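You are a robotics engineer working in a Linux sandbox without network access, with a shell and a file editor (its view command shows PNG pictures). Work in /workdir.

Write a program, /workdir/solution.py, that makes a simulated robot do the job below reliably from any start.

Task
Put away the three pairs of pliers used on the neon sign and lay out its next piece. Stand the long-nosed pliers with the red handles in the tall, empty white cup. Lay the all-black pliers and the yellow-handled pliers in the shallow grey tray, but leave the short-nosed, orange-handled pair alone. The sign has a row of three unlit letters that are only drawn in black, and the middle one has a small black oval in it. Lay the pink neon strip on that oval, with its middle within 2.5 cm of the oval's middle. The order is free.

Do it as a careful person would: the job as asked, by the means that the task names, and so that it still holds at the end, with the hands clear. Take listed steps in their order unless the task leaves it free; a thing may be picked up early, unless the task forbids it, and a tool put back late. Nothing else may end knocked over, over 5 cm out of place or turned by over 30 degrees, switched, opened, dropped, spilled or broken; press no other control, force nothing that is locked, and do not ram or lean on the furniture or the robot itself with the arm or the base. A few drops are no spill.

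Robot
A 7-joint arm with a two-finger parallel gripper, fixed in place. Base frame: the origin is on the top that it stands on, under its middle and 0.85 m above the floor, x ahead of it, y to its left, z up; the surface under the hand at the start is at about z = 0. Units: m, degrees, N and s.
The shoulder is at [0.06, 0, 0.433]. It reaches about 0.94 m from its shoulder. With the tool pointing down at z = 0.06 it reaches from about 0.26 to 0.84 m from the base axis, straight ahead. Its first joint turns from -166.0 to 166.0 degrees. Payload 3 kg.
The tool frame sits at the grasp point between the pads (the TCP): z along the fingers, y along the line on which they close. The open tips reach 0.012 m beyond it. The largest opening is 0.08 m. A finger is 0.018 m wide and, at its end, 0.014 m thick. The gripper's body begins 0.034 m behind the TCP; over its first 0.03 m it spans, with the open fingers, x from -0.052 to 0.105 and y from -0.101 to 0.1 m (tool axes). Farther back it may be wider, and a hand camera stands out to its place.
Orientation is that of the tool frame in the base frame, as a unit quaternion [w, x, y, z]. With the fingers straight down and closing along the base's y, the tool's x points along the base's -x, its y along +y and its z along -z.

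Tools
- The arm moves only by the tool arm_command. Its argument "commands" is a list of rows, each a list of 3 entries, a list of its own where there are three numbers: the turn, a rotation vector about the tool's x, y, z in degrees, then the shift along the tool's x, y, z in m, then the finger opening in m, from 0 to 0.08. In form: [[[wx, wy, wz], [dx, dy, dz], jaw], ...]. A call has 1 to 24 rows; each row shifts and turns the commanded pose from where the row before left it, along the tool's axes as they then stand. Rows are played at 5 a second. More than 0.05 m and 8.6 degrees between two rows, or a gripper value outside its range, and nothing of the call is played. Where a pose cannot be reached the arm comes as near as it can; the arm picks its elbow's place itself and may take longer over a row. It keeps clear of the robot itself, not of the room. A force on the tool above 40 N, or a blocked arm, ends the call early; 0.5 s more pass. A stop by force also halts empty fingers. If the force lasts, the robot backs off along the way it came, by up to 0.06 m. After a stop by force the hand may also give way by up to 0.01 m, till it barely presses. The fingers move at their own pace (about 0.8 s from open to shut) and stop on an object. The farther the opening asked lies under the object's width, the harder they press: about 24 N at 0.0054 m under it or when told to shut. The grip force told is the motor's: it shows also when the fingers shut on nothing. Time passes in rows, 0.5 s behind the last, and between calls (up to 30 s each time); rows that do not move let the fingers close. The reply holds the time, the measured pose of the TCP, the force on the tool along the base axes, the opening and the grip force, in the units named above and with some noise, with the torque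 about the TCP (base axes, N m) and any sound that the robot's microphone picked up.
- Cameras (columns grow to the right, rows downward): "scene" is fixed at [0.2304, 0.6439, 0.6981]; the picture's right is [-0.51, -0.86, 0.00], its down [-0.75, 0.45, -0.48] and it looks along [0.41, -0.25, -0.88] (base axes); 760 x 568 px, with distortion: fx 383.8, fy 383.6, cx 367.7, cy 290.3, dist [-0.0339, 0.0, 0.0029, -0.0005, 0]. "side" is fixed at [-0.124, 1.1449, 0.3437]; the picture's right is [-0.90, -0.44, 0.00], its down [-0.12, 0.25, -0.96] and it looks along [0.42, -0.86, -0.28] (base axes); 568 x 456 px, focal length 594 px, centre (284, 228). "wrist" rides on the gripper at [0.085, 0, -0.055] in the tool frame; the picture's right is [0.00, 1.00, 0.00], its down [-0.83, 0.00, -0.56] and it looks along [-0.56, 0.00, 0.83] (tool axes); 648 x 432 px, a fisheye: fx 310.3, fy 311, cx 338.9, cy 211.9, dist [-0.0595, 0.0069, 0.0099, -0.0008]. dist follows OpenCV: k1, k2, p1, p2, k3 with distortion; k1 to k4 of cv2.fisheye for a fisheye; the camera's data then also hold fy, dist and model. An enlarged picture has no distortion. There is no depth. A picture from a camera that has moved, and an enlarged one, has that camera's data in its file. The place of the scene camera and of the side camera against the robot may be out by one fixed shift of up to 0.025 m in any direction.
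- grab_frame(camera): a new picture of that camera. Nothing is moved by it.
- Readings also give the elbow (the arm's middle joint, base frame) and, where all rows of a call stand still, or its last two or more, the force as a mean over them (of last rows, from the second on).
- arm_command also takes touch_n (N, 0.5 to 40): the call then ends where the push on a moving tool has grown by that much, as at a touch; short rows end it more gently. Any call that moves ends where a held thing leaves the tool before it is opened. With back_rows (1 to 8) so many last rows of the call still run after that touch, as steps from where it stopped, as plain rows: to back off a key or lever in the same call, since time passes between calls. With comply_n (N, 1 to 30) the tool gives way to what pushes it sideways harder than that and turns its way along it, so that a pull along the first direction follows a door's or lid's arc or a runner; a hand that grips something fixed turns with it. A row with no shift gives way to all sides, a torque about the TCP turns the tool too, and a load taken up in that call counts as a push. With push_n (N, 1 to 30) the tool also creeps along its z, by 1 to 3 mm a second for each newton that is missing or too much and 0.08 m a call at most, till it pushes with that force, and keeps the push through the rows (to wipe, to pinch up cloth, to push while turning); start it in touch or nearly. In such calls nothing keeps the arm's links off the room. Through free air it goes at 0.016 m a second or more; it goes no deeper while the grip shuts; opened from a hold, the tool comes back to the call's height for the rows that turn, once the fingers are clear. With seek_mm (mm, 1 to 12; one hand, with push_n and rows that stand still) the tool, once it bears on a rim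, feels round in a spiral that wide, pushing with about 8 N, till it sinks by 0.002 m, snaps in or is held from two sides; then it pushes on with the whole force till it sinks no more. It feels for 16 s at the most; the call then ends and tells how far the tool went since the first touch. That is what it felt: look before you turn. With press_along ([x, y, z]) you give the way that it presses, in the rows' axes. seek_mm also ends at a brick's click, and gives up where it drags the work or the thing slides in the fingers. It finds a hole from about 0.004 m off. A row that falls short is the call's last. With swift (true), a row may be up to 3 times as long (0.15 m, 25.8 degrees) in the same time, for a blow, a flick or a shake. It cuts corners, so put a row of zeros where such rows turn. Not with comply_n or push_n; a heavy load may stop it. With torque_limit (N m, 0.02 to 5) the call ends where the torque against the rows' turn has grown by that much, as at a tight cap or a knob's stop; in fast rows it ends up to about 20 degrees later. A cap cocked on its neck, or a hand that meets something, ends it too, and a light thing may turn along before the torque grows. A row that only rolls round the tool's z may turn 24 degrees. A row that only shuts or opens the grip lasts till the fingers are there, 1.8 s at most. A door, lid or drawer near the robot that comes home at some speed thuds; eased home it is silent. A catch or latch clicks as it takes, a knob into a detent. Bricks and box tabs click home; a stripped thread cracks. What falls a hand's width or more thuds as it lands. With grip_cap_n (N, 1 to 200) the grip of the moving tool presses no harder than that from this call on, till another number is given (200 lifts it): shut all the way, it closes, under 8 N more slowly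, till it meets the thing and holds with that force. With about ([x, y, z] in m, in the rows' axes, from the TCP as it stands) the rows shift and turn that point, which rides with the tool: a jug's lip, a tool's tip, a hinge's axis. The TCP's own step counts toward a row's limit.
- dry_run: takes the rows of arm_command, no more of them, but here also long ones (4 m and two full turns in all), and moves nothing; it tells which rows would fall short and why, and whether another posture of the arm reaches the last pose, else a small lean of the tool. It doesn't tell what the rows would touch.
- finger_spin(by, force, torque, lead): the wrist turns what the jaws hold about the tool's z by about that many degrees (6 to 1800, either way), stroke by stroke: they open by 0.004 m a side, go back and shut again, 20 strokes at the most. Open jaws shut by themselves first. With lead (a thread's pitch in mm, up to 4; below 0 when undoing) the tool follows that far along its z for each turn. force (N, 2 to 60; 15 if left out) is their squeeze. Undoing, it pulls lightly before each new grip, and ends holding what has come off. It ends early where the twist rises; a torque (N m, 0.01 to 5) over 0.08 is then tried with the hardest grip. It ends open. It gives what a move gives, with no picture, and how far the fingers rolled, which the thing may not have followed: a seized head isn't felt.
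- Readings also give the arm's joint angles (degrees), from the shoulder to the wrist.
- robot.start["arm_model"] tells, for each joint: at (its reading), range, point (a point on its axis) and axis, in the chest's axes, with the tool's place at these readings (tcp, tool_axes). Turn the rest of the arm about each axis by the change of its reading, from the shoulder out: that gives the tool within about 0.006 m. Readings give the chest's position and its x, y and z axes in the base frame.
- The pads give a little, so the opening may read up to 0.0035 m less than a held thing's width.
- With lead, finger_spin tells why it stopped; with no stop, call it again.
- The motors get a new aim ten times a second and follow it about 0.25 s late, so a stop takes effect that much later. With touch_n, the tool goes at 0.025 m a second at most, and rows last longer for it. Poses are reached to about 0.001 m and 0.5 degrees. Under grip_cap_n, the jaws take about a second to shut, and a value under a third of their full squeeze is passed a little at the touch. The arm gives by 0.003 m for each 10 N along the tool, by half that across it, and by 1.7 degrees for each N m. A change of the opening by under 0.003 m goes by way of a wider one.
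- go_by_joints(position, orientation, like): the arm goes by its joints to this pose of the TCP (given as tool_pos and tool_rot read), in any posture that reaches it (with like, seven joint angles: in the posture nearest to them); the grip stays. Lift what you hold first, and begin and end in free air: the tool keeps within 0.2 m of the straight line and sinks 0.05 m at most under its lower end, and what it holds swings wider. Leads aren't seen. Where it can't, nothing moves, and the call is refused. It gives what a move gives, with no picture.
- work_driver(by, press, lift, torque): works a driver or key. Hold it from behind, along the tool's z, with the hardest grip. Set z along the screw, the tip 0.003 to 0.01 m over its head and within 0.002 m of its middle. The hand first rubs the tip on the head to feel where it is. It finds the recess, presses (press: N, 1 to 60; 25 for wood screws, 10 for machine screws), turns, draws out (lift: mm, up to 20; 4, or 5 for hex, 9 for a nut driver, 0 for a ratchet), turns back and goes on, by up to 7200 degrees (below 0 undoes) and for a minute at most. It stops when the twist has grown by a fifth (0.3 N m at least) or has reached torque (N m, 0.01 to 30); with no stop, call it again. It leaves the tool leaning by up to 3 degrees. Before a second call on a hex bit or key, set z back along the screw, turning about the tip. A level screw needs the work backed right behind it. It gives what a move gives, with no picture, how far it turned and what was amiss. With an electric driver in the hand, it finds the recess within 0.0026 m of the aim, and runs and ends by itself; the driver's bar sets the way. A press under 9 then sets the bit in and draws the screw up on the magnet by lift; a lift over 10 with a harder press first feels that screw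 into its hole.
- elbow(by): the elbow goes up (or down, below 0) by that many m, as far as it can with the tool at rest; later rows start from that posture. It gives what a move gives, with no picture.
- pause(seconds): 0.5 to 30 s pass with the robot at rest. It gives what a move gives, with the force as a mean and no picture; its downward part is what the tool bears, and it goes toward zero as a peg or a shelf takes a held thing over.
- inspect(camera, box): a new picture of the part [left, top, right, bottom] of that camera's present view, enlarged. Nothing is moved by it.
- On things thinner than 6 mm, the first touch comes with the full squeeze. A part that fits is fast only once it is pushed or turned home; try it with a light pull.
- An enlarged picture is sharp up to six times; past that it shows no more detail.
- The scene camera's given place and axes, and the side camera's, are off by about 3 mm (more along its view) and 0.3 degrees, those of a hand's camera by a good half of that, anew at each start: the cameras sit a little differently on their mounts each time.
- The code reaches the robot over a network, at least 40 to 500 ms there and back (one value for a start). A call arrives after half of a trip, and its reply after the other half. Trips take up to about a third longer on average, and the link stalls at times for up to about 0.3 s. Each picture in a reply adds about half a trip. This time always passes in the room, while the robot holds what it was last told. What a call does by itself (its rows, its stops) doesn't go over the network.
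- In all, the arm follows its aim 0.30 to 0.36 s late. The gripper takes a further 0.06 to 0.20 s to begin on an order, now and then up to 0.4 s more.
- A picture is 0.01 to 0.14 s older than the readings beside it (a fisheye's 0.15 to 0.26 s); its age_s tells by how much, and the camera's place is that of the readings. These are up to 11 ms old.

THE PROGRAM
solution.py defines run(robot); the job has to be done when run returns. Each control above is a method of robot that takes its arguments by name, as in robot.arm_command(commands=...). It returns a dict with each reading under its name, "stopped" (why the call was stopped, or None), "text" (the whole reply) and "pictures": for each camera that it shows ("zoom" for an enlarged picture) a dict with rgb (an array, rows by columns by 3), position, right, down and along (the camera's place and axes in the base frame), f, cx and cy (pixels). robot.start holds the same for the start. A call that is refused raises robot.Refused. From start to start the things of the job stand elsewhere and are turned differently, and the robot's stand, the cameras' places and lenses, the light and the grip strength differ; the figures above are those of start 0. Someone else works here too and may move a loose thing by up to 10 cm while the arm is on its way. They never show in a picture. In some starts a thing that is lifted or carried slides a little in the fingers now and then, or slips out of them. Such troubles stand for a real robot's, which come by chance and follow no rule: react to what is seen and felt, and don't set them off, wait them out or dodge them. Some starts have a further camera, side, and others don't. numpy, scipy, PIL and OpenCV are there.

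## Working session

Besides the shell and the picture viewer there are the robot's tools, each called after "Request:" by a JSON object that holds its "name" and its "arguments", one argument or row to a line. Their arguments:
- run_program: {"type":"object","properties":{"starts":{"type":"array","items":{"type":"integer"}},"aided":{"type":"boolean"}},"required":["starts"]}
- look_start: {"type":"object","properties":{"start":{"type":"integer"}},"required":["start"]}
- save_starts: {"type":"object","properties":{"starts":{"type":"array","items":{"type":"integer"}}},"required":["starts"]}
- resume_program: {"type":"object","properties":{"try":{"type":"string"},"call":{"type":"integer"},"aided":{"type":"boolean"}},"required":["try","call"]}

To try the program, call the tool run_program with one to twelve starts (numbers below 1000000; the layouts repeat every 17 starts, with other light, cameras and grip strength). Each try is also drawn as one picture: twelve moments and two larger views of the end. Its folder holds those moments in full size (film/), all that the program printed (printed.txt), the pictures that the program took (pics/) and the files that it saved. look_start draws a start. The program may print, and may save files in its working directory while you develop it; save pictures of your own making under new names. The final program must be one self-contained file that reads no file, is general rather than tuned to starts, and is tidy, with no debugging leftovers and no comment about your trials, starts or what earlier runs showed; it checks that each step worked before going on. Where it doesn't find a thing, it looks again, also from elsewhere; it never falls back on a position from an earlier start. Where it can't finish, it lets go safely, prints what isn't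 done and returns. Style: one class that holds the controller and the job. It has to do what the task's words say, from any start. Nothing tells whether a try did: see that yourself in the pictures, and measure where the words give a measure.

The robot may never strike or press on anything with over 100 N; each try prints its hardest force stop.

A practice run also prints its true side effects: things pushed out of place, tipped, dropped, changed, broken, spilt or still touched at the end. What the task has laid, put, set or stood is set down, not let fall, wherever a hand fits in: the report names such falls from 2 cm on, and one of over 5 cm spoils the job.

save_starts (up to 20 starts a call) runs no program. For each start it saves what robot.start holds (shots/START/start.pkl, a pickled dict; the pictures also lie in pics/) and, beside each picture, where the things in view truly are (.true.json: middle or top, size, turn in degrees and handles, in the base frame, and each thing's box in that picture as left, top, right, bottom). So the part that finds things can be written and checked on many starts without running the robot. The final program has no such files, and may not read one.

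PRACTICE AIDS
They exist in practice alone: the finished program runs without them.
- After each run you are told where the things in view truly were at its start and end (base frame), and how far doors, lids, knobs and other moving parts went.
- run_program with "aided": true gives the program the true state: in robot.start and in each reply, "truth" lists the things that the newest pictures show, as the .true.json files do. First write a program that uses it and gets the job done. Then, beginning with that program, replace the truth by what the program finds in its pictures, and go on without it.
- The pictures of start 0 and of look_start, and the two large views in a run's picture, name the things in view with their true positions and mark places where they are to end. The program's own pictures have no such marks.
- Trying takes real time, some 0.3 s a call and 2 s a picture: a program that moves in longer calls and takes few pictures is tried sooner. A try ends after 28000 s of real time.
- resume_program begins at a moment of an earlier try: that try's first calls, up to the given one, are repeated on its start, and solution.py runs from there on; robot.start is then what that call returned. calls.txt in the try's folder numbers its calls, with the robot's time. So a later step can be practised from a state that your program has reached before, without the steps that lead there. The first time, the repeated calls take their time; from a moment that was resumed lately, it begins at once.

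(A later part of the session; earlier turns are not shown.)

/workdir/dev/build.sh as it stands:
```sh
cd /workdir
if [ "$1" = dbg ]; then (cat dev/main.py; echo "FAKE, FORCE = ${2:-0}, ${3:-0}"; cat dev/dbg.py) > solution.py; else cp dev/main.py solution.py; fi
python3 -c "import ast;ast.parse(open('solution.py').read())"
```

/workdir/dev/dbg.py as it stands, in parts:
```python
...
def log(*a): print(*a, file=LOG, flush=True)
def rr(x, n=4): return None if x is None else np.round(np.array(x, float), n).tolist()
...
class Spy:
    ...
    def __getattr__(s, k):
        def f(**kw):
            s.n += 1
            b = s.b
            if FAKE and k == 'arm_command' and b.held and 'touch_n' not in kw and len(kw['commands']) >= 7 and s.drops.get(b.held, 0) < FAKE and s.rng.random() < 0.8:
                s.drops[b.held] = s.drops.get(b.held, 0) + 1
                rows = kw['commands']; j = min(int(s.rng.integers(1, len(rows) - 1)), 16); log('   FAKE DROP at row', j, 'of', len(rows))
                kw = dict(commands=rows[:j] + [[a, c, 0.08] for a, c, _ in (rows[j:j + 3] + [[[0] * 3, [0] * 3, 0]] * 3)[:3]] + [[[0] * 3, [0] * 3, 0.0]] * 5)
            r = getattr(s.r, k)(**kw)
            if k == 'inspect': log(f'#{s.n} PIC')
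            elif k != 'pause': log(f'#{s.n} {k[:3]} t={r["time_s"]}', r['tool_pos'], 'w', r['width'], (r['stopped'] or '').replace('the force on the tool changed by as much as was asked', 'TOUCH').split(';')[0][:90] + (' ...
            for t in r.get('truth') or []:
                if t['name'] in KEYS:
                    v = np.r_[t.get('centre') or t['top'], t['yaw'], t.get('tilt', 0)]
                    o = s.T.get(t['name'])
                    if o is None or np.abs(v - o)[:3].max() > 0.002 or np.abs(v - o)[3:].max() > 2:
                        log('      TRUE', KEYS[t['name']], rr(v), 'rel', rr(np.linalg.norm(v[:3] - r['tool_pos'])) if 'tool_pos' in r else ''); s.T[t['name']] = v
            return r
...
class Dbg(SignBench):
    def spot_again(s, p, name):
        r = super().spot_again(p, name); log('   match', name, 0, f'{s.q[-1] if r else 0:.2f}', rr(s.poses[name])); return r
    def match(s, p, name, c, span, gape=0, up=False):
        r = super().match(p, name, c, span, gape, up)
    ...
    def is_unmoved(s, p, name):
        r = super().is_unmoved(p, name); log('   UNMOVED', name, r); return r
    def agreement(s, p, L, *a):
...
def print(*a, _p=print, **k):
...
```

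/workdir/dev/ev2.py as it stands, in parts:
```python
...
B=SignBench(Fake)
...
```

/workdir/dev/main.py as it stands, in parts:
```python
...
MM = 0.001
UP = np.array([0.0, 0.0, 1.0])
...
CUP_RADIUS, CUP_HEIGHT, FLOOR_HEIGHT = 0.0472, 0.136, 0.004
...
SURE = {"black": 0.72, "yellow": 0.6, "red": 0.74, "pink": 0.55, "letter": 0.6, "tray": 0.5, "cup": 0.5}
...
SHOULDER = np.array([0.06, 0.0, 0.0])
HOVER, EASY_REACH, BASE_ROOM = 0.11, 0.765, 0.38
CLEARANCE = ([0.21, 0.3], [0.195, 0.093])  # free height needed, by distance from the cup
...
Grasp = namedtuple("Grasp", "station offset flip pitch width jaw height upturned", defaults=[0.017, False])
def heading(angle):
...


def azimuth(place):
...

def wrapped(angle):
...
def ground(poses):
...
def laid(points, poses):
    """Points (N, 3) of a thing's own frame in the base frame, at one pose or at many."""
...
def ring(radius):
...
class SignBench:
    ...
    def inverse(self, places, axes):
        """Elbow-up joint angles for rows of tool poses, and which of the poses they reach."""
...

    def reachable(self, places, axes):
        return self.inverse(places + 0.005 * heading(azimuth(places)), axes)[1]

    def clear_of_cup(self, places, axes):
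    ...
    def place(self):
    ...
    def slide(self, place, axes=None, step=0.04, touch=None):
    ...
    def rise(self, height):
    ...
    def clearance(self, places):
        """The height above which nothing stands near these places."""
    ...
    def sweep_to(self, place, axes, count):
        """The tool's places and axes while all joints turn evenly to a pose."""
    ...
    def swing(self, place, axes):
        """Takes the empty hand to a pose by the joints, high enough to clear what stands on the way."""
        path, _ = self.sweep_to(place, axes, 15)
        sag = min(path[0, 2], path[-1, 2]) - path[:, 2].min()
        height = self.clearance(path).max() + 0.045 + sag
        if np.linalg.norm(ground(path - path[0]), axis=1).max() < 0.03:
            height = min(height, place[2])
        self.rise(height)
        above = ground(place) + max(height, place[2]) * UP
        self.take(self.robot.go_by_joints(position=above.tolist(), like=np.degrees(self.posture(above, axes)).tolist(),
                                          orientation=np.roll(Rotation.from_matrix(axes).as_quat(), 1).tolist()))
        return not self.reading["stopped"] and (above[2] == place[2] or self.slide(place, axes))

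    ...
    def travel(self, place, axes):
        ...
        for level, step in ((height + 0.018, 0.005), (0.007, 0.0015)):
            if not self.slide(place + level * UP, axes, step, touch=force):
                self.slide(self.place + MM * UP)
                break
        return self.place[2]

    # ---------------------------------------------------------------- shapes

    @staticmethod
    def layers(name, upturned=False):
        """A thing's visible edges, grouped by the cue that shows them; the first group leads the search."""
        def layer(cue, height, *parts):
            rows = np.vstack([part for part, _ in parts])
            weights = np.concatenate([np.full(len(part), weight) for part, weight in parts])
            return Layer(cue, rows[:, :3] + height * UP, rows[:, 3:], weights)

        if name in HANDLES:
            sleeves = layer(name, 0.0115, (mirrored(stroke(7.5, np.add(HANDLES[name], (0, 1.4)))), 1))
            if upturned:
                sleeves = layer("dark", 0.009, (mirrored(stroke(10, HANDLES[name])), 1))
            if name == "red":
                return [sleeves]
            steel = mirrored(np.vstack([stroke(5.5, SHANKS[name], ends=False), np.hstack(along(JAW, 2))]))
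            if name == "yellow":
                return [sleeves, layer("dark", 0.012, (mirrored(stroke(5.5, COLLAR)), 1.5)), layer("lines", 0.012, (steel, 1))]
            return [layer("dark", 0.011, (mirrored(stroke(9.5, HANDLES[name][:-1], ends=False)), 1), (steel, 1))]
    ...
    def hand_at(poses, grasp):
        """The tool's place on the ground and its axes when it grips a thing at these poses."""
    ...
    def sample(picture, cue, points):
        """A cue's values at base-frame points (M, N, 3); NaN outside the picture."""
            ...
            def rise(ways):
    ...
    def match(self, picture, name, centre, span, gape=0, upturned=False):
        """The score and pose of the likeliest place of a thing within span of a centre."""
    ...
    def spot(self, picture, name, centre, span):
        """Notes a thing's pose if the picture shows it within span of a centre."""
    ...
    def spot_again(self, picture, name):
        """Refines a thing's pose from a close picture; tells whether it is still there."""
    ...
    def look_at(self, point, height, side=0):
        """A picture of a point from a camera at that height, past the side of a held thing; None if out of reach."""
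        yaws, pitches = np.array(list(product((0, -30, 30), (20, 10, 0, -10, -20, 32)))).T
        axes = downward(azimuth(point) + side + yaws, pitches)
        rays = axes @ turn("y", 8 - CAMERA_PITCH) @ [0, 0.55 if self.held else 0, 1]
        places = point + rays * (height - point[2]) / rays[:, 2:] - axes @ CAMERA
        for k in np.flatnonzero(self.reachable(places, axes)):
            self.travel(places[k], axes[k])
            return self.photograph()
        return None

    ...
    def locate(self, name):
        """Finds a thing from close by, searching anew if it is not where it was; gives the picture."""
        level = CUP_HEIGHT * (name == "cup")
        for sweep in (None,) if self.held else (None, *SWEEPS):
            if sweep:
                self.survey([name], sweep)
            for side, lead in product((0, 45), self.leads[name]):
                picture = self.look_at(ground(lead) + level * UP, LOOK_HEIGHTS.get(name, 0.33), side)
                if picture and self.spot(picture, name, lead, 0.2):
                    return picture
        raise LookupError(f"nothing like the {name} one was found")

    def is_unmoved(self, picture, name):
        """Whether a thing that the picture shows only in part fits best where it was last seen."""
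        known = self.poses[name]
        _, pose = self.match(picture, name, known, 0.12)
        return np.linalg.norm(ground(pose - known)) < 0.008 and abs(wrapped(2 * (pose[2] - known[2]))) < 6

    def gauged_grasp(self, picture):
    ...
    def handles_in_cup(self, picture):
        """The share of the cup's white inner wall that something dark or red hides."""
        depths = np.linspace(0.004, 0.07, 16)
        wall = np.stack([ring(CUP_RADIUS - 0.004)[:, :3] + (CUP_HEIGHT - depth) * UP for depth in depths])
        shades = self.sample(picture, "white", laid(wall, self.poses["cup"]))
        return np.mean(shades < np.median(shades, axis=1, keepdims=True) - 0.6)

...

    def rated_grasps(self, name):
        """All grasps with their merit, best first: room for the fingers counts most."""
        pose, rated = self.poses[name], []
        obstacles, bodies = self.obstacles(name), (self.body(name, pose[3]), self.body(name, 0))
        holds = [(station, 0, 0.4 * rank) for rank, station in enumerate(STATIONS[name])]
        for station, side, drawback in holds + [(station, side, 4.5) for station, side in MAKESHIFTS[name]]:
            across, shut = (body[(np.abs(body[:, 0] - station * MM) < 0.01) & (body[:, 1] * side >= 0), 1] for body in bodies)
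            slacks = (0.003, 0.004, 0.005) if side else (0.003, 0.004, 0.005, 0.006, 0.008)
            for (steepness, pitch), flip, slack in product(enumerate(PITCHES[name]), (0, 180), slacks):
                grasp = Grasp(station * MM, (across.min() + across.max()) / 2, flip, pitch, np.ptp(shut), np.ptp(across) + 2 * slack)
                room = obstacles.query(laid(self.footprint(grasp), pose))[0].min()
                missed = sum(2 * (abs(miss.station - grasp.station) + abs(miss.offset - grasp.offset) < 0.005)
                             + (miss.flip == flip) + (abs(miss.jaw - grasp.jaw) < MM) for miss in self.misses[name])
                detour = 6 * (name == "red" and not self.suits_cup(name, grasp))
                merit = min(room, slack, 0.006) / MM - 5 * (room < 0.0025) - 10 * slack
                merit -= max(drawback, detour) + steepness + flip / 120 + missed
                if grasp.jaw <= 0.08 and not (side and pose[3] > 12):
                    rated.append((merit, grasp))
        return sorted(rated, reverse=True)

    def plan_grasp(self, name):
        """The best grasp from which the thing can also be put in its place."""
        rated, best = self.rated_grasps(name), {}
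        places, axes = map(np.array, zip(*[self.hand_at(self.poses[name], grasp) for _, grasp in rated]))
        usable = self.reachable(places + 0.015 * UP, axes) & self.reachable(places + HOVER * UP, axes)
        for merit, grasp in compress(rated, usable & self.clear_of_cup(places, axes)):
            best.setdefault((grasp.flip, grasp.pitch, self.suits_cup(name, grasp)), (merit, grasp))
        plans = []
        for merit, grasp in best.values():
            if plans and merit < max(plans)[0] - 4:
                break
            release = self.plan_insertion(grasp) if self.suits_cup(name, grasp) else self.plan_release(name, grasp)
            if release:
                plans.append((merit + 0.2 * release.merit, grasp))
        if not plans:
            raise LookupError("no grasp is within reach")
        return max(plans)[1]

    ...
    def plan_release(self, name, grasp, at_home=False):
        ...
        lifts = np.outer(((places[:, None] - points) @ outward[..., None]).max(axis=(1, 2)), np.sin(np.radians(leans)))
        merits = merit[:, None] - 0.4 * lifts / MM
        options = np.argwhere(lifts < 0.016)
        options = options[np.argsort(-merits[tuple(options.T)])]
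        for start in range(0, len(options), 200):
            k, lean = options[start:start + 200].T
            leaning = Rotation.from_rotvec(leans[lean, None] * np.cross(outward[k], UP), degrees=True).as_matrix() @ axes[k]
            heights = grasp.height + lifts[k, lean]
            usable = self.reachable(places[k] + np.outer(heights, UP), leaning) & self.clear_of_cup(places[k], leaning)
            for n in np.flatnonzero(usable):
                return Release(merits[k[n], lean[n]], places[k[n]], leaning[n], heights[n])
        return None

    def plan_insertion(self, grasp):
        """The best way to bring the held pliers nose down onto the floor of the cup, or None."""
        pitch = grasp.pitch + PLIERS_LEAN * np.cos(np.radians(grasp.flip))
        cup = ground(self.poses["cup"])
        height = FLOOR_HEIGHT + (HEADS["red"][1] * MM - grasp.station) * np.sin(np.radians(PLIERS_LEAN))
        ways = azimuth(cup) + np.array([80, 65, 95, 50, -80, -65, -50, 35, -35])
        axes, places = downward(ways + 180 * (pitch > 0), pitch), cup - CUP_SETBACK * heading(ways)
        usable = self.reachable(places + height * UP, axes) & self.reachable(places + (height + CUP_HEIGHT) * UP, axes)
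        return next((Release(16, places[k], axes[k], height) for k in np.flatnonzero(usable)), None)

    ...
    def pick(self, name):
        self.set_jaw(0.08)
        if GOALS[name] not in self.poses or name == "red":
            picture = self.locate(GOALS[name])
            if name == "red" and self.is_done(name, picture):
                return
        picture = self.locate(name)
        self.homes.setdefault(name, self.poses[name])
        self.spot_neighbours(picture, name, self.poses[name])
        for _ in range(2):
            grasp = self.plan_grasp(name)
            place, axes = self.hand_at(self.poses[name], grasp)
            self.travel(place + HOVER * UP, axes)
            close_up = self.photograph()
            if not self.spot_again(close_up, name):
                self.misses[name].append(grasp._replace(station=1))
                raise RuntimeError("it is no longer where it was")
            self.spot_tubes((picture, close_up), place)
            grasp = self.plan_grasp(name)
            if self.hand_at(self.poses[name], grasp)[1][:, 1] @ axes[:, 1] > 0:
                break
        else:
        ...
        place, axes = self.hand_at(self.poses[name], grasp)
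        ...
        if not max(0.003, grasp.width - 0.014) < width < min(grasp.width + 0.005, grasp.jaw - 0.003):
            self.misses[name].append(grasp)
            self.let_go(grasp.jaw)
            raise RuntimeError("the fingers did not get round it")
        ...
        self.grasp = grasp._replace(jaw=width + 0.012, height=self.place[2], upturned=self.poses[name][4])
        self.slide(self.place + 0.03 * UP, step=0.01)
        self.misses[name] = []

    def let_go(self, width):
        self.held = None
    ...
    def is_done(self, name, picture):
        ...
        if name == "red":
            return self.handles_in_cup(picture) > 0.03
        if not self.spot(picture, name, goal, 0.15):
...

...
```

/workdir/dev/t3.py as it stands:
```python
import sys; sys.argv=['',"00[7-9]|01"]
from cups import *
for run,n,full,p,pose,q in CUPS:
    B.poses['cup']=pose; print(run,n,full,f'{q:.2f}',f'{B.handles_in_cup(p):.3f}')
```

```bash
cd /workdir/dev; python3 - <<'E'
p='main.py'; s=open(p).read()
def rep(a,b):
    global s
    assert s.count(a)==1,a
    s=s.replace(a,b)
rep('''        depths = np.linspace(0.004, 0.07, 16)
        wall = np.stack([ring(CUP_RADIUS - 0.004)[:, :3] + (CUP_HEIGHT - depth) * UP for depth in depths])
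        shades = self.sample(picture, "white", laid(wall, self.poses["cup"]))
''','''        cup, rim = ground(self.poses["cup"]), ring(CUP_RADIUS - 0.004)
        facing = rim[rim[:, 3:] @ (picture["position"] - cup) > -0.035, :3]
        shades = self.sample(picture, "white", cup + facing + (CUP_HEIGHT - np.linspace(0.004, 0.07, 16))[:, None, None] * UP)
''')
rep('handles_in_cup(picture) > 0.03','handles_in_cup(picture) > 0.02')
rep('''        """Whether a thing that the picture shows only in part fits best where it was last seen."""
        known = self.poses[name]
        _, pose = self.match(picture, name, known, 0.12)
        return np.linalg.norm(ground(pose - known)) < 0.008 and abs(wrapped(2 * (pose[2] - known[2]))) < 6
''','''        """Whether a thing that the picture shows only in part is where it was last seen."""
        return self.fit(picture, name, self.poses[name])[0] > SURE[name] - 0.3
''')
rep('''        """Takes the empty hand to a pose by the joints, high enough to clear what stands on the way."""
        path, _ = self.sweep_to(place, axes, 15)
        sag = min(path[0, 2], path[-1, 2]) - path[:, 2].min()
        height = self.clearance(path).max() + 0.045 + sag
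        if np.linalg.norm(ground(path - path[0]), axis=1).max() < 0.03:
            height = min(height, place[2])
        self.rise(height)
''','''        """Takes the empty hand over everything by the joints, whose path may sag, and feels its way down to a pose."""
        path, _ = self.sweep_to(place, axes, 15)
        sag = min(path[0, 2], path[-1, 2]) - path[:, 2].min()
        height = SWING_HEIGHT + sag + min(0.06, 0.15 * np.linalg.norm(ground(place - self.place)))
        self.rise(height)
''')
rep('(above[2] == place[2] or self.slide(place, axes))','(above[2] == place[2] or self.slide(place, axes, 0.005, touch=5))')
rep('HOVER, EASY_REACH, BASE_ROOM = 0.11, 0.765, 0.38','HOVER, SWING_HEIGHT, EASY_REACH, BASE_ROOM = 0.11, 0.235, 0.765, 0.38')
rep('''                missed = sum(2 * (abs(miss.station - grasp.station) + abs(miss.offset - grasp.offset) < 0.005)
                             + (miss.flip == flip) + (abs(miss.jaw - grasp.jaw) < MM) for miss in self.misses[name])
''','''                missed = sum(self.likeness(grasp, miss) for miss in self.misses[name])
''')
rep('''    def rated_grasps(self, name):''','''    @staticmethod
    def likeness(grasp, miss):
        """How much a grasp is like one that failed; if that was stopped high up, the place of the hand's body counts."""
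        if miss.height > 0.04:
            bodies = [g.station + 0.055 * np.cos(np.radians(g.flip)) * np.tan(np.radians(g.pitch)) for g in (grasp, miss)]
            return 9 * max(0, 1 - np.ptp(bodies) / 0.035) + 2 * (miss.flip == grasp.flip)
        same_spot = abs(miss.station - grasp.station) + abs(miss.offset - grasp.offset) < 0.005
        return 2 * same_spot + (miss.flip == grasp.flip) + (abs(miss.jaw - grasp.jaw) < MM)

    def rated_grasps(self, name):''')
rep('''            self.travel(place + HOVER * UP, axes)
            close_up''','''            if not self.swing(place + HOVER * UP, axes):
                self.misses[name].append(grasp._replace(height=self.place[2]))
                raise RuntimeError("the hand met something")
            close_up''')
rep('''            self.misses[name].append(grasp)
            self.let_go''','''            self.misses[name].append(grasp._replace(height=self.place[2]))
            self.let_go''')
rep('''                if picture and self.spot(picture, name, lead, 0.2):
''','''                if picture and (self.spot(picture, name, lead, 0.2) or name in self.poses and self.spot_again(picture, name)):
''')
open(p,'w').write(s)
p='dbg.py'; s=open(p).read()
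rep("'w', r['width'], (r","'w', r['width'], f\"g{r['grip_force']}\" if r['grip_force'] > 1 else '', (r")
rep("""        r = super().spot_again(p, name); log('   match', name, 0, f'{s.q[-1] if r else 0:.2f}', rr(s.poses[name])); return r
""","""        s.best = 0; r = super().spot_again(p, name); log('   match', name, 0, f'{s.best:.2f}', rr(s.poses[name])); return r
    def fit(s, *a):
        r = super().fit(*a); s.last = r[0]; s.best = max(getattr(s, 'best', 0), r[0]); return r
    def handles_in_cup(s, p):
        r = super().handles_in_cup(p); log('   DONE handles', rr(r, 3)); return r
""")
rep("log('   UNMOVED', name, r)","log('   UNMOVED', name, r, rr(s.last, 2))")
open(p,'w').write(s)
E
OMP_NUM_THREADS=1 python3 t3.py | tr '\n' ';'; cd ..; sh dev/build.sh dbg
```

```text
008_start11 251 False 0.78 0.000;008_start11 317 True 0.67 0.179;009_start0 272 False 0.62 0.000;010_start0 103 True 0.55 0.113;010_start5 194 True 0.51 0.114;011_start1 523 False 0.68 0.000;011_start2 458 False 0.70 0.000;011_start3 305 False 0.70 0.000;012_start1 150 False 0.63 0.000;012_start1 248 True 0.64 0.095;012_start2 133 False 0.71 0.000;012_start2 183 True 0.66 0.105;012_start5 92 False 0.64 0.000;012_start5 142 True 0.53 0.052;
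```

Request:
{"name": "run_program", "arguments": {
  "starts": [3,4,6,7,8,9],
  "aided": true
}}

```text
start 3: the program ran to its end; ended at 773 s after 383 calls; force stops 0; side effects: none; picture: runs/013_start3/film.png
truly, at the start (base frame, m): long nose pliers middle [0.45, 0.056, 0.009], turned -104.0 degrees; white pen cup top [0.015, 0.635, 0.004], turned 35.0 degrees; black side pliers middle [0.528, 0.043, 0.009], turned 87.0 degrees; tray for cut strokes top [0.413, 0.7, 0.003], turned 90.0 degrees; yellow and black pliers middle [0.578, -0.029, 0.009], turned 113.0 degrees; pink neon piece middle [0.397, 0.378, 0.01], turned 90.0 degrees; upper letter outline top [0.485, 0.242, 0.004], turned 90.0 degrees; length of soft neon flex middle [0.186, 0.289, 0.005]; neon sign middle [0.622, 0.226, 0.008], turned 90.0 degrees; moving handle of the long nose pliers middle [0.471, 0.072, 0.009], turned to 0.0 degrees (shut 0.0, open 32.0); segment middle [0.669, 0.214, 0.01], turned to 0.0 degrees (shut -60.0, open 60.0); segment middle [0.668, 0.204, 0.01], turned to 0.0 degrees (shut -60.0, open 60.0); neon flex coil middle [0.706, 0.569, 0.039], turned 90.0 degrees; segment middle [0.667, 0.194, 0.01], turned to 0.0 degrees (shut -60.0, open 60.0); longer bendable neon piece middle [0.666, 0.182, 0.01], turned 84.0 degrees; moving handle of the black side pliers middle [0.51, 0.044, 0.009], turned to 0.0 degrees (shut 0.0, open 32.0)
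truly, at the end (base frame, m): long nose pliers middle [0.541, 0.079, 0.009], turned -118.0 degrees; white pen cup top [0.015, 0.635, 0.004], turned 35.0 degrees; black side pliers middle [0.443, 0.687, 0.009], turned -151.0 degrees; tray for cut strokes top [0.413, 0.7, 0.003], turned 90.0 degrees; yellow and black pliers middle [0.355, 0.694, 0.009], turned 63.0 degrees; pink neon piece middle [0.492, 0.222, 0.01], turned 32.0 degrees; upper letter outline top [0.485, 0.242, 0.004], turned 90.0 degrees; marker pen middle [0.23, 0.85, 0.009], turned 170.0 degrees
truly, parts that move: moving handle of the long nose pliers turns from 0 (shut) to 32 (open) degrees: 0 at the start, 0 to 0 on the way, -0 at the end; segment turns from -60 (shut) to 60 (open) degrees: 0 at the start, 0 to 0 on the way, 0 at the end; segment turns from -60 (shut) to 60 (open) degrees: 0 at the start, 0 to 0 on the way, 0 at the end; segment turns from -60 (shut) to 60 (open) degrees: 0 at the start, 0 to 0 on the way, 0 at the end; moving handle of the black side pliers turns from 0 (shut) to 32 (open) degrees: 0 at the start, 0 to 0 on the way, -0 at the end; moving handle of the yellow and black pliers turns from 0 (shut) to 32 (open) degrees: -0 at the start, -0 to -0 on the way, -0 at the end; segment turns from -60 (shut) to 60 (open) degrees: -0 at the start, -0 to -0 on the way, -0 at the end; segment turns from -60 (shut) to 60 (open) degrees: -0 at the start, -0 to -0 on the way, -0 at the end
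red pliers into the cup: the fingers did not get round it
red pliers into the cup: a pose is out of reach
red pliers into the cup: a pose is out of reach
red pliers into the cup: a pose is out of reach
red pliers into the cup: a pose is out of reach
red pliers into the cup: a pose is out of reach
red pliers into the cup: a pose is out of reach
red pliers into the cup: a pose is out of reach
pink strip onto the oval: it slipped out of the fingers
red pliers into the cup: a pose is out of reach
red pliers into the cup: a pose is out of reach
red pliers into the cup: a pose is out of reach
red pliers into the cup: a pose is out of reach
red pliers into the cup: a pose is out of reach
red pliers into the cup: a pose is out of reach
red pliers into the cup: a pose is out of reach
red pliers into the cup: a pose is out of reach
red pliers into the cup: a pose is out of reach
red pliers into the cup: a pose is out of reach
red pliers into the cup: a pose is out of reach
red pliers into the cup: a pose is out of reach
red pliers into the cup: a pose is out of reach
red pliers into the cup: a pose is out of reach
red pliers into the cup: a pose is out of reach
red pliers into the cup: a pose is out of reach
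Not done: red pliers into the cup

start 4: the program ran to its end; ended at 333 s after 166 calls; force stops 0; side effects: none; picture: runs/013_start4/film.png
truly, at the start (base frame, m): long nose pliers middle [0.45, 0.006, 0.009], turned -104.0 degrees; white pen cup top [0.173, 0.627, 0.004], turned 15.0 degrees; black side pliers middle [0.528, -0.007, 0.009], turned 87.0 degrees; tray for cut strokes top [0.413, 0.65, 0.003], turned 90.0 degrees; yellow and black pliers middle [0.578, -0.079, 0.009], turned 113.0 degrees; pink neon piece middle [0.397, 0.328, 0.01], turned 90.0 degrees; upper letter outline top [0.485, 0.192, 0.004], turned 90.0 degrees; moving handle of the black side pliers middle [0.51, -0.006, 0.009], turned to 0.0 degrees (shut 0.0, open 32.0); moving handle of the long nose pliers middle [0.471, 0.022, 0.009], turned to 0.0 degrees (shut 0.0, open 32.0); glue bottle middle [0.65, 0.0, 0.044], turned 110.0 degrees; moving handle of the yellow and black pliers middle [0.563, -0.092, 0.009], turned to -0.0 degrees (shut 0.0, open 32.0); soldering iron middle [0.398, -0.223, 0.107], turned -54.0 degrees; longer bendable neon piece middle [0.666, 0.132, 0.01], turned 84.0 degrees; segment middle [0.667, 0.144, 0.01], turned to 0.0 degrees (shut -60.0, open 60.0); segment middle [0.668, 0.154, 0.01], turned to 0.0 degrees (shut -60.0, open 60.0); neon sign middle [0.622, 0.176, 0.008], turned 90.0 degrees
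truly, at the end (base frame, m): long nose pliers middle [0.163, 0.625, 0.083], turned -22.0 degrees; white pen cup top [0.174, 0.626, 0.004], turned 15.0 degrees; black side pliers middle [0.396, 0.641, 0.009], turned 29.0 degrees; tray for cut strokes top [0.413, 0.65, 0.003], turned 90.0 degrees; yellow and black pliers middle [0.487, 0.628, 0.009], turned 62.0 degrees; pink neon piece middle [0.491, 0.17, 0.01], turned 32.0 degrees; upper letter outline top [0.485, 0.192, 0.004], turned 90.0 degrees; moving handle of the long nose pliers middle [0.168, 0.647, 0.102], turned to 9.1 degrees (shut 0.0, open 32.0); marker pen middle [0.23, 0.8, 0.009], turned 170.0 degrees; moving handle of the black side pliers middle [0.387, 0.657, 0.009], turned to 0.0 degrees (shut 0.0, open 32.0); sponge middle [0.21, 0.93, 0.016]; moving handle of the yellow and black pliers middle [0.467, 0.632, 0.009], turned to -0.0 degrees (shut 0.0, open 32.0)
truly, parts that move: moving handle of the black side pliers turns from 0 (shut) to 32 (open) degrees: 0 at the start, 0 to 0 on the way, 0 at the end; moving handle of the long nose pliers turns from 0 (shut) to 32 (open) degrees: 0 at the start, 0 to 9.1 on the way, 9.1 at the end; moving handle of the yellow and black pliers turns from 0 (shut) to 32 (open) degrees: -0 at the start, -0 to -0 on the way, -0 at the end; segment turns from -60 (shut) to 60 (open) degrees: 0 at the start, 0 to 0 on the way, 0 at the end; segment turns from -60 (shut) to 60 (open) degrees: 0 at the start, 0 to 0 on the way, 0 at the end; segment turns from -60 (shut) to 60 (open) degrees: 0 at the start, 0 to 0 on the way, 0 at the end; segment turns from -60 (shut) to 60 (open) degrees: -0 at the start, -0 to -0 on the way, -0 at the end; segment turns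 from -60 (shut) to 60 (open) degrees: -0 at the start, -0 to -0 on the way, -0 at the end
pink strip onto the oval: it slipped out of the fingers
All done.

start 6: the program ran to its end; ended at 601 s after 249 calls; force stops 0; side effects: none; picture: runs/013_start6/film.png
truly, at the start (base frame, m): long nose pliers middle [0.45, 0.006, 0.009], turned -104.0 degrees; white pen cup top [0.069, 0.532, 0.004], turned 145.0 degrees; black side pliers middle [0.528, -0.007, 0.009], turned 87.0 degrees; tray for cut strokes top [0.412, 0.65, 0.003], turned 90.0 degrees; yellow and black pliers middle [0.578, -0.079, 0.009], turned 113.0 degrees; pink neon piece middle [0.397, 0.328, 0.01], turned 90.0 degrees; upper letter outline top [0.485, 0.193, 0.004], turned 90.0 degrees; soldering iron middle [0.398, -0.223, 0.107], turned -54.0 degrees; moving handle of the black side pliers middle [0.51, -0.006, 0.009], turned to 0.0 degrees (shut 0.0, open 32.0); moving handle of the long nose pliers middle [0.471, 0.022, 0.009], turned to 0.0 degrees (shut 0.0, open 32.0); moving handle of the yellow and black pliers middle [0.563, -0.092, 0.009], turned to -0.0 degrees (shut 0.0, open 32.0); glue bottle middle [0.65, 0.0, 0.044], turned 110.0 degrees; temperature dial middle [0.436, -0.279, 0.066], turned to 180.0 degrees (shut 0.0, open 270.0); shorter bendable neon piece middle [0.654, -0.128, 0.01], turned -10.0 degrees; soldering station switch middle [0.454, -0.268, 0.037], turned to 12.0 degrees (shut -12.0, open 12.0); segment middle [0.664, -0.129, 0.01], turned to -0.0 degrees (shut -60.0, open 60.0)
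truly, at the end (base frame, m): long nose pliers middle [0.056, 0.528, 0.084], turned -19.0 degrees; white pen cup top [0.069, 0.532, 0.004], turned 145.0 degrees; black side pliers middle [0.398, 0.644, 0.009], turned 28.0 degrees; tray for cut strokes top [0.412, 0.65, 0.003], turned 90.0 degrees; yellow and black pliers middle [0.49, 0.631, 0.009], turned 60.0 degrees; pink neon piece middle [0.492, 0.171, 0.01], turned 33.0 degrees; upper letter outline top [0.485, 0.193, 0.004], turned 90.0 degrees; moving handle of the long nose pliers middle [0.055, 0.548, 0.103], turned to 3.8 degrees (shut 0.0, open 32.0); marker pen middle [0.23, 0.8, 0.009], turned 170.0 degrees
truly, parts that move: moving handle of the black side pliers turns from 0 (shut) to 32 (open) degrees: 0 at the start, 0 to 0 on the way, 0 at the end; moving handle of the long nose pliers turns from 0 (shut) to 32 (open) degrees: 0 at the start, 0 to 3.8 on the way, 3.8 at the end; moving handle of the yellow and black pliers turns from 0 (shut) to 32 (open) degrees: -0 at the start, -0 to -0 on the way, -0 at the end; temperature dial turns from 0 (shut) to 270 (open) degrees: 180 at the start, 180 to 180 on the way, 180 at the end; soldering station switch turns from -12 (shut) to 12 (open) degrees: 12 at the start, 12 to 12 on the way, 12 at the end; segment turns from -60 (shut) to 60 (open) degrees: -0 at the start, -0 to -0 on the way, -0 at the end; segment turns from -60 (shut) to 60 (open) degrees: 0 at the start, 0 to 0 on the way, 0 at the end; segment turns from -60 (shut) to 60 (open) degrees: 0 at the start, 0 to 0 on the way, 0 at the end
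yellow pliers into the tray: it slipped out of the fingers
yellow pliers into the tray: it slipped out of the fingers
red pliers into the cup: it slipped out of the fingers
red pliers into the cup: it slipped out of the fingers
pink strip onto the oval: it slipped out of the fingers
All done.

start 7: the program ran to its end; ended at 362 s after 150 calls; force stops 0; side effects: none; picture: runs/013_start7/film.png
truly, at the start (base frame, m): long nose pliers middle [0.45, 0.056, 0.009], turned -104.0 degrees; white pen cup top [0.023, 0.545, 0.004], turned 130.0 degrees; black side pliers middle [0.528, 0.043, 0.009], turned 87.0 degrees; tray for cut strokes top [0.412, 0.7, 0.003], turned 90.0 degrees; yellow and black pliers middle [0.578, -0.029, 0.009], turned 113.0 degrees; pink neon piece middle [0.397, 0.378, 0.01], turned 90.0 degrees; upper letter outline top [0.485, 0.243, 0.004], turned 90.0 degrees; soldering iron middle [0.398, -0.173, 0.107], turned -54.0 degrees; moving handle of the black side pliers middle [0.51, 0.044, 0.009], turned to 0.0 degrees (shut 0.0, open 32.0); moving handle of the long nose pliers middle [0.471, 0.072, 0.009], turned to 0.0 degrees (shut 0.0, open 32.0); moving handle of the yellow and black pliers middle [0.563, -0.042, 0.009], turned to -0.0 degrees (shut 0.0, open 32.0); glue bottle middle [0.65, 0.05, 0.044], turned 110.0 degrees; shorter bendable neon piece middle [0.654, -0.078, 0.01], turned -10.0 degrees; temperature dial middle [0.436, -0.229, 0.066], turned to 180.0 degrees (shut 0.0, open 270.0); longer bendable neon piece middle [0.666, 0.182, 0.01], turned 84.0 degrees; segment middle [0.667, 0.195, 0.01], turned to 0.0 degrees (shut -60.0, open 60.0)
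truly, at the end (base frame, m): long nose pliers middle [0.018, 0.541, 0.082], turned -12.0 degrees; white pen cup top [0.026, 0.545, 0.004], turned 131.0 degrees; black side pliers middle [0.381, 0.709, 0.009], turned -151.0 degrees; tray for cut strokes top [0.412, 0.7, 0.003], turned 90.0 degrees; yellow and black pliers middle [0.448, 0.664, 0.009], turned -179.0 degrees; pink neon piece middle [0.493, 0.22, 0.01], turned 34.0 degrees; upper letter outline top [0.485, 0.243, 0.004], turned 90.0 degrees; moving handle of the long nose pliers middle [0.012, 0.558, 0.1], turned to -0.0 degrees (shut 0.0, open 32.0)
truly, parts that move: moving handle of the black side pliers turns from 0 (shut) to 32 (open) degrees: 0 at the start, 0 to 0 on the way, 0 at the end; moving handle of the long nose pliers turns from 0 (shut) to 32 (open) degrees: 0 at the start, 0 to 0 on the way, -0 at the end; moving handle of the yellow and black pliers turns from 0 (shut) to 32 (open) degrees: -0 at the start, -0 to -0 on the way, -0 at the end; temperature dial turns from 0 (shut) to 270 (open) degrees: 180 at the start, 180 to 180 on the way, 180 at the end; segment turns from -60 (shut) to 60 (open) degrees: 0 at the start, 0 to 0 on the way, 0 at the end; segment turns from -60 (shut) to 60 (open) degrees: 0 at the start, 0 to 0 on the way, 0 at the end; segment turns from -60 (shut) to 60 (open) degrees: 0 at the start, 0 to 0 on the way, 0 at the end; segment turns from -60 (shut) to 60 (open) degrees: 0 at the start, 0 to 0 on the way, 0 at the end
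All done.

start 8: the program ran to its end; ended at 361 s after 150 calls; force stops 0; side effects: none; picture: runs/013_start8/film.png
truly, at the start (base frame, m): long nose pliers middle [0.45, 0.056, 0.009], turned -104.0 degrees; white pen cup top [0.109, 0.738, 0.004], turned 170.0 degrees; black side pliers middle [0.528, 0.043, 0.009], turned 87.0 degrees; tray for cut strokes top [0.412, 0.7, 0.003], turned 90.0 degrees; yellow and black pliers middle [0.578, -0.029, 0.009], turned 113.0 degrees; pink neon piece middle [0.397, 0.378, 0.01], turned 90.0 degrees; upper letter outline top [0.485, 0.243, 0.004], turned 90.0 degrees; length of soft neon flex middle [0.186, 0.29, 0.005]; solder reel middle [0.198, -0.006, 0.016], turned -80.0 degrees
truly, at the end (base frame, m): long nose pliers middle [0.107, 0.73, 0.082], turned -14.0 degrees; white pen cup top [0.115, 0.736, 0.004], turned 170.0 degrees; black side pliers middle [0.376, 0.708, 0.009], turned -151.0 degrees; tray for cut strokes top [0.412, 0.7, 0.003], turned 90.0 degrees; yellow and black pliers middle [0.457, 0.664, 0.009], turned -148.0 degrees; pink neon piece middle [0.493, 0.22, 0.01], turned 34.0 degrees; upper letter outline top [0.485, 0.243, 0.004], turned 90.0 degrees; moving handle of the long nose pliers middle [0.101, 0.747, 0.1], turned to 0.2 degrees (shut 0.0, open 32.0); marker pen middle [0.23, 0.85, 0.009], turned 170.0 degrees; small spray bottle trigger middle [0.21, 1.069, 0.18], turned to -0.0 degrees (shut 0.0, open 20.0); sponge middle [0.21, 0.98, 0.016]; moving handle of the black side pliers middle [0.385, 0.692, 0.009], turned to 0.0 degrees (shut 0.0, open 32.0)
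truly, parts that move: moving handle of the black side pliers turns from 0 (shut) to 32 (open) degrees: 0 at the start, 0 to 0 on the way, 0 at the end; moving handle of the long nose pliers turns from 0 (shut) to 32 (open) degrees: 0 at the start, 0 to 0.2 on the way, 0.2 at the end; segment turns from -60 (shut) to 60 (open) degrees: 0 at the start, 0 to 0 on the way, -0 at the end; moving handle of the yellow and black pliers turns from 0 (shut) to 32 (open) degrees: -0 at the start, -0 to -0 on the way, -0 at the end; segment turns from -60 (shut) to 60 (open) degrees: 0 at the start, 0 to 0 on the way, -0 at the end; segment turns from -60 (shut) to 60 (open) degrees: 0 at the start, 0 to 0 on the way, -0 at the end; segment turns from -60 (shut) to 60 (open) degrees: -0 at the start, -0 to -0 on the way, -0 at the end; segment turns from -60 (shut) to 60 (open) degrees: -0 at the start, -0 to -0 on the way, -0 at the end
All done.

start 9: the program ran to its end; ended at 314 s after 152 calls; force stops 0; side effects: none; picture: runs/013_start9/film.png
truly, at the start (base frame, m): long nose pliers middle [0.45, 0.006, 0.009], turned -104.0 degrees; white pen cup top [0.107, 0.6, 0.004], turned -86.0 degrees; black side pliers middle [0.528, -0.007, 0.009], turned 87.0 degrees; tray for cut strokes top [0.412, 0.65, 0.003], turned 90.0 degrees; yellow and black pliers middle [0.578, -0.079, 0.009], turned 113.0 degrees; pink neon piece middle [0.397, 0.328, 0.01], turned 90.0 degrees; upper letter outline top [0.485, 0.193, 0.004], turned 90.0 degrees; length of soft neon flex middle [0.186, 0.24, 0.005]
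truly, at the end (base frame, m): long nose pliers middle [0.101, 0.598, 0.082], turned -27.0 degrees; white pen cup top [0.109, 0.599, 0.004], turned -86.0 degrees; black side pliers middle [0.401, 0.64, 0.009], turned 29.0 degrees; tray for cut strokes top [0.412, 0.65, 0.003], turned 90.0 degrees; yellow and black pliers middle [0.491, 0.621, 0.009], turned 61.0 degrees; pink neon piece middle [0.502, 0.171, 0.01], turned 34.0 degrees; upper letter outline top [0.485, 0.193, 0.004], turned 90.0 degrees; moving handle of the long nose pliers middle [0.101, 0.617, 0.101], turned to 1.9 degrees (shut 0.0, open 32.0); marker pen middle [0.23, 0.8, 0.009], turned 170.0 degrees; moving handle of the black side pliers middle [0.392, 0.656, 0.009], turned to 0.0 degrees (shut 0.0, open 32.0)
truly, parts that move: moving handle of the black side pliers turns from 0 (shut) to 32 (open) degrees: 0 at the start, 0 to 0 on the way, 0 at the end; moving handle of the long nose pliers turns from 0 (shut) to 32 (open) degrees: 0 at the start, 0 to 1.9 on the way, 1.9 at the end; moving handle of the yellow and black pliers turns from 0 (shut) to 32 (open) degrees: -0 at the start, -0 to -0 on the way, -0 at the end; segment turns from -60 (shut) to 60 (open) degrees: 0 at the start, 0 to 0 on the way, 0 at the end; temperature dial turns from 0 (shut) to 270 (open) degrees: 180 at the start, 180 to 180 on the way, 180 at the end; soldering station switch turns from -12 (shut) to 12 (open) degrees: 12 at the start, 12 to 12 on the way, 12 at the end; segment turns from -60 (shut) to 60 (open) degrees: 0 at the start, 0 to 0 on the way, 0 at the end; segment turns from -60 (shut) to 60 (open) degrees: 0 at the start, 0 to 0 on the way, 0 at the end
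All done.
```

```bash
cd /workdir; sh dev/story.sh 013_start3 88 135 | head -50; sed -n '/^#108 /,/^#125 /p' runs/013_start3/log.txt | grep -v match | cut -c1-150 | head -30; for s in 3 4 6 7 8 9; do echo $s $(grep -o ' g[0-9.]* ' runs/013_start$s/log.txt | sort | uniq -c | sort -rn | head -1) $(grep -h "RIM\|UNMOVED\|handles" runs/013_start$s/log.txt | uniq | sed 's/UNMOVED//;s/DONE handles/h/' | head -12| tr -s ' \n' ' '); done
```

```text
#90 touch [0.4697,0.1206,0.0189]
>>> red pliers into the cup: the fingers did not get round it
    T red [0.541,0.079,0.009,-118.0,0.0]
#100 see cup:0.7@0.014,0.637,0,g0
DONE handles 0.0
DONE? red False
#104 see red:0.92@0.540,0.058,244,g1
GRASP red [-0.082,0.0,0.0,0.0,0.0455,0.0533,0.017,0.0]
>>> red pliers into the cup: a pose is out of reach
#110 see cup:0.69@0.014,0.637,0,g0
DONE handles 0.0
DONE? red False
#114 see red:0.95@0.540,0.058,244,g1
GRASP red [-0.082,0.0,0.0,0.0,0.0455,0.0563,0.017,0.0]
>>> red pliers into the cup: a pose is out of reach
#119 see cup:0.7@0.014,0.637,0,g0
DONE handles 0.0
DONE? red False
#123 see red:0.95@0.540,0.057,244,g1
GRASP red [-0.082,0.0,0.0,0.0,0.0455,0.0563,0.017,0.0]
>>> red pliers into the cup: a pose is out of reach
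#128 see cup:0.69@0.015,0.637,0,g0
DONE handles 0.0
DONE? red False
#132 see red:0.94@0.540,0.057,244,g1
GRASP red [-0.082,0.0,0.0,0.0,0.0455,0.0543,0.017,0.0]
>>> red pliers into the cup: a pose is out of reach
#108 go_ t=254.3 [0.0121, 0.6665, 0.3387] w 0.08   [93.3, 40.4, 1.3, 70.0, -0.9, 89.6, 0.6]
#110 PIC
   DONE handles 0.0
   DONE? red False
#111 go_ t=259.6 [0.5642, 0.0596, 0.2948] w 0.08   [7.3, 14.3, -0.5, 118.4, 0.1, 67.5, -0.1]
#112 arm t=262.6 [0.5641, 0.0614, 0.2495] w 0.08   
#114 PIC
   GRASP red [-0.082, 0.0, 0.0, 0.0, 0.0455, 0.0563, 0.017, 0.0]
>>> red pliers into the cup: a pose is out of reach
#115 arm t=266.5 [0.5642, 0.0613, 0.2495] w 0.08   
#116 arm t=267.8 [0.5639, 0.0623, 0.2947] w 0.08   
#117 go_ t=271.5 [0.0111, 0.6662, 0.3395] w 0.08   [93.6, 40.2, 0.9, 70.2, -0.6, 89.5, 0.2]
#119 PIC
   DONE handles 0.0
   DONE? red False
#120 go_ t=276.9 [0.5641, 0.0596, 0.2952] w 0.08   [7.9, 14.1, -1.2, 118.5, 0.3, 67.3, -0.1]
#121 arm t=279.8 [0.5642, 0.0605, 0.2494] w 0.08   
#123 PIC
   GRASP red [-0.082, 0.0, 0.0, 0.0, 0.0455, 0.0563, 0.017, 0.0]
>>> red pliers into the cup: a pose is out of reach
#124 arm t=283.9 [0.5642, 0.0605, 0.2494] w 0.08   
#125 arm t=285.2 [0.5644, 0.0607, 0.2948] w 0.08   
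3 3 g41.2 tray True 0.27 tray True 0.32 h 0.0 letter True 0.68 h 0.0
4 5 g37.8 tray True 0.28 tray True 0.22 h 0.0 RIM 0.76 h 0.107 letter True 0.69 h 0.109
6 9 g34.3 tray True 0.38 tray True 0.35 h 0.0 RIM 0.74 h 0.109 letter True 0.53 letter True 0.48 letter True 0.55 h 0.112
7 5 g38.7 tray True 0.22 tray True 0.37 h 0.0 RIM 0.77 h 0.109 letter True 0.59 h 0.111
8 8 g25.9 tray True 0.27 tray True 0.32 h 0.0 RIM 0.7 h 0.186 letter True 0.54 h 0.192
9 7 g27.1 tray True 0.29 tray True 0.24 h 0.0 RIM 0.7 h 0.106 letter True 0.6 letter True 0.66 h 0.106
```

```bash
cd /workdir/dev; cat > t5.py <<'E'
from ev2 import *
print(np.degrees(B.joint_range).round().tolist())
pose=np.array([0.540,0.058,244,1,0]);g=Grasp(-0.082,0,0,0,.0455,.0563)
pl,ax=B.hand_at(pose,g)
for z in (0.015,0.11,0.2,0.24,0.25,0.26,0.3):
    j,ok=B.inverse((pl+z*UP)[None],ax[None]);print(z,np.degrees(j).round(1),ok)
E
python3 t5.py
```

```text
[[-164.0, 164.0], [-99.0, 99.0], [-164.0, 164.0], [6.0, 174.0], [-164.0, 164.0], [-33.0, 179.0], [-209.0, 119.0]]
0.015 [[ 22.4  48.4  -5.3 120.3  19.2  12.  116.1]] [ True]
0.11 [[ 29.   34.  -12.2 127.3  19.8  20.4 116.1]] [ True]
0.2 [[ 41.3  22.3 -25.5 130.4  18.7  30.7 116.1]] [False]
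0.24 [[ 45.9  17.2 -30.9 130.7  15.3  35.4 116.1]] [False]
0.25 [[ 46.1  15.8 -31.3 130.6  13.8  36.5 116.1]] [False]
0.26 [[ 45.8  14.4 -31.1 130.6  12.2  37.7 116.1]] [False]
0.3 [[ 38.2   8.5 -24.  129.8   5.2  42.5 116.1]] [False]
```

```bash
cd /workdir/dev; python3 - <<'E'
p='main.py'; s=open(p).read()
def rep(a,b):
    global s
    assert s.count(a)==1,a
    s=s.replace(a,b)
rep('''    def reachable(self, places, axes):
        return self.inverse(places + 0.005 * heading(azimuth(places)), axes)[1]
''','''    def reachable(self, places, axes, *heights):
        """Whether the arm reaches over these places at all of these heights, with a little to spare."""
        places = ground(places) + 0.005 * heading(azimuth(places))
        return np.all([self.inverse(places + np.multiply.outer(height, UP), axes)[1] for height in heights], axis=0)
''')
rep('np.flatnonzero(self.reachable(places, axes)):','np.flatnonzero(self.reachable(places, axes, places[:, 2], places[:, 2].clip(SWING_HEIGHT + 0.08))):')
rep('usable = self.reachable(places + 0.015 * UP, axes) & self.reachable(places + HOVER * UP, axes)','usable = self.reachable(places, axes, 0.015, HOVER, SWING_HEIGHT + 0.04)')
rep('self.reachable(places[k] + np.outer(heights, UP), leaning)','self.reachable(places[k], leaning, heights, HOVER)')
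rep('usable = self.reachable(places + height * UP, axes) & self.reachable(places + (height + CUP_HEIGHT) * UP, axes)','usable = self.reachable(places, axes, height, height + CUP_HEIGHT + 0.025)')
rep('''        picture = self.locate(name)
        self.homes.setdefault(name, self.poses[name])
''','''        before, picture = self.poses.get(name), self.locate(name)
        if before is None or np.linalg.norm(ground(self.poses[name] - before)) > 0.015:
            self.misses[name] = []
        self.homes.setdefault(name, self.poses[name])
''')
rep('''            if not self.swing(place + HOVER * UP, axes):
                self.misses[name].append(grasp._replace(height=self.place[2]))
                raise RuntimeError("the hand met something")
''','''            try:
                self.travel(place + HOVER * UP, axes)
            except (RuntimeError, self.robot.Refused):
                self.misses[name].append(grasp._replace(height=self.place[2]))
                raise
''')
rep('''        self.slide(self.place + 0.03 * UP, step=0.01)
        self.misses[name] = []
''','''        self.misses[name] = []
        self.slide(self.place + 0.03 * UP, step=0.01)
''')
open(p,'w').write(s)
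E
cd ..; sh dev/build.sh dbg; sh dev/story.sh 013_start6 14 250 | grep ">>>\|left\|  T " | cut -c1-100;  sh dev/story.sh 013_start4 14 250 | grep -A1 "left\|>>>" | cut -c1-100
```

```text
    T black [0.398,0.644,0.009,28.0,0.0]
#60 arm t=161.4 [0.5498, 0.0787, 0.1108] w 0.0 g26.6 stopped in row 8: the held thing left the tool 
>>> yellow pliers into the tray: it slipped out of the fingers
    T yellow [0.58,-0.078,0.009,106.0,0.0]
#77 arm t=205.9 [0.5697, -0.0736, 0.0469] w 0.0002 g26.2 stopped in row 1: the held thing left the t
>>> yellow pliers into the tray: it slipped out of the fingers
    T yellow [0.577,-0.078,0.009,107.0,0.0]
    T yellow [0.491,0.63,0.009,60.0,0.0]
#127 arm t=327.2 [0.4711, 0.0683, 0.0503] w 0.0002 g26.6 stopped in row 1: the held thing left the t
>>> red pliers into the cup: it slipped out of the fingers
    T red [0.453,0.004,0.009,-102.0,0.0]
#148 arm t=377.7 [0.3748, 0.1819, 0.1242] w 0.0 g24.6 stopped in row 8: the held thing left the tool
>>> red pliers into the cup: it slipped out of the fingers
    T red [0.459,0.009,0.009,-99.0,0.0]
    T red [0.056,0.528,0.084,-19.0,69.0]
>>> pink strip onto the oval: it slipped out of the fingers
    T pink [0.473,0.162,0.01,21.0,0.0]
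    T pink [0.492,0.171,0.01,33.0,1.0]
>>> All done.
>>> pink strip onto the oval: it slipped out of the fingers
    T pink [0.396,0.332,0.01,93.0,0.0]
--
>>> All done.
```

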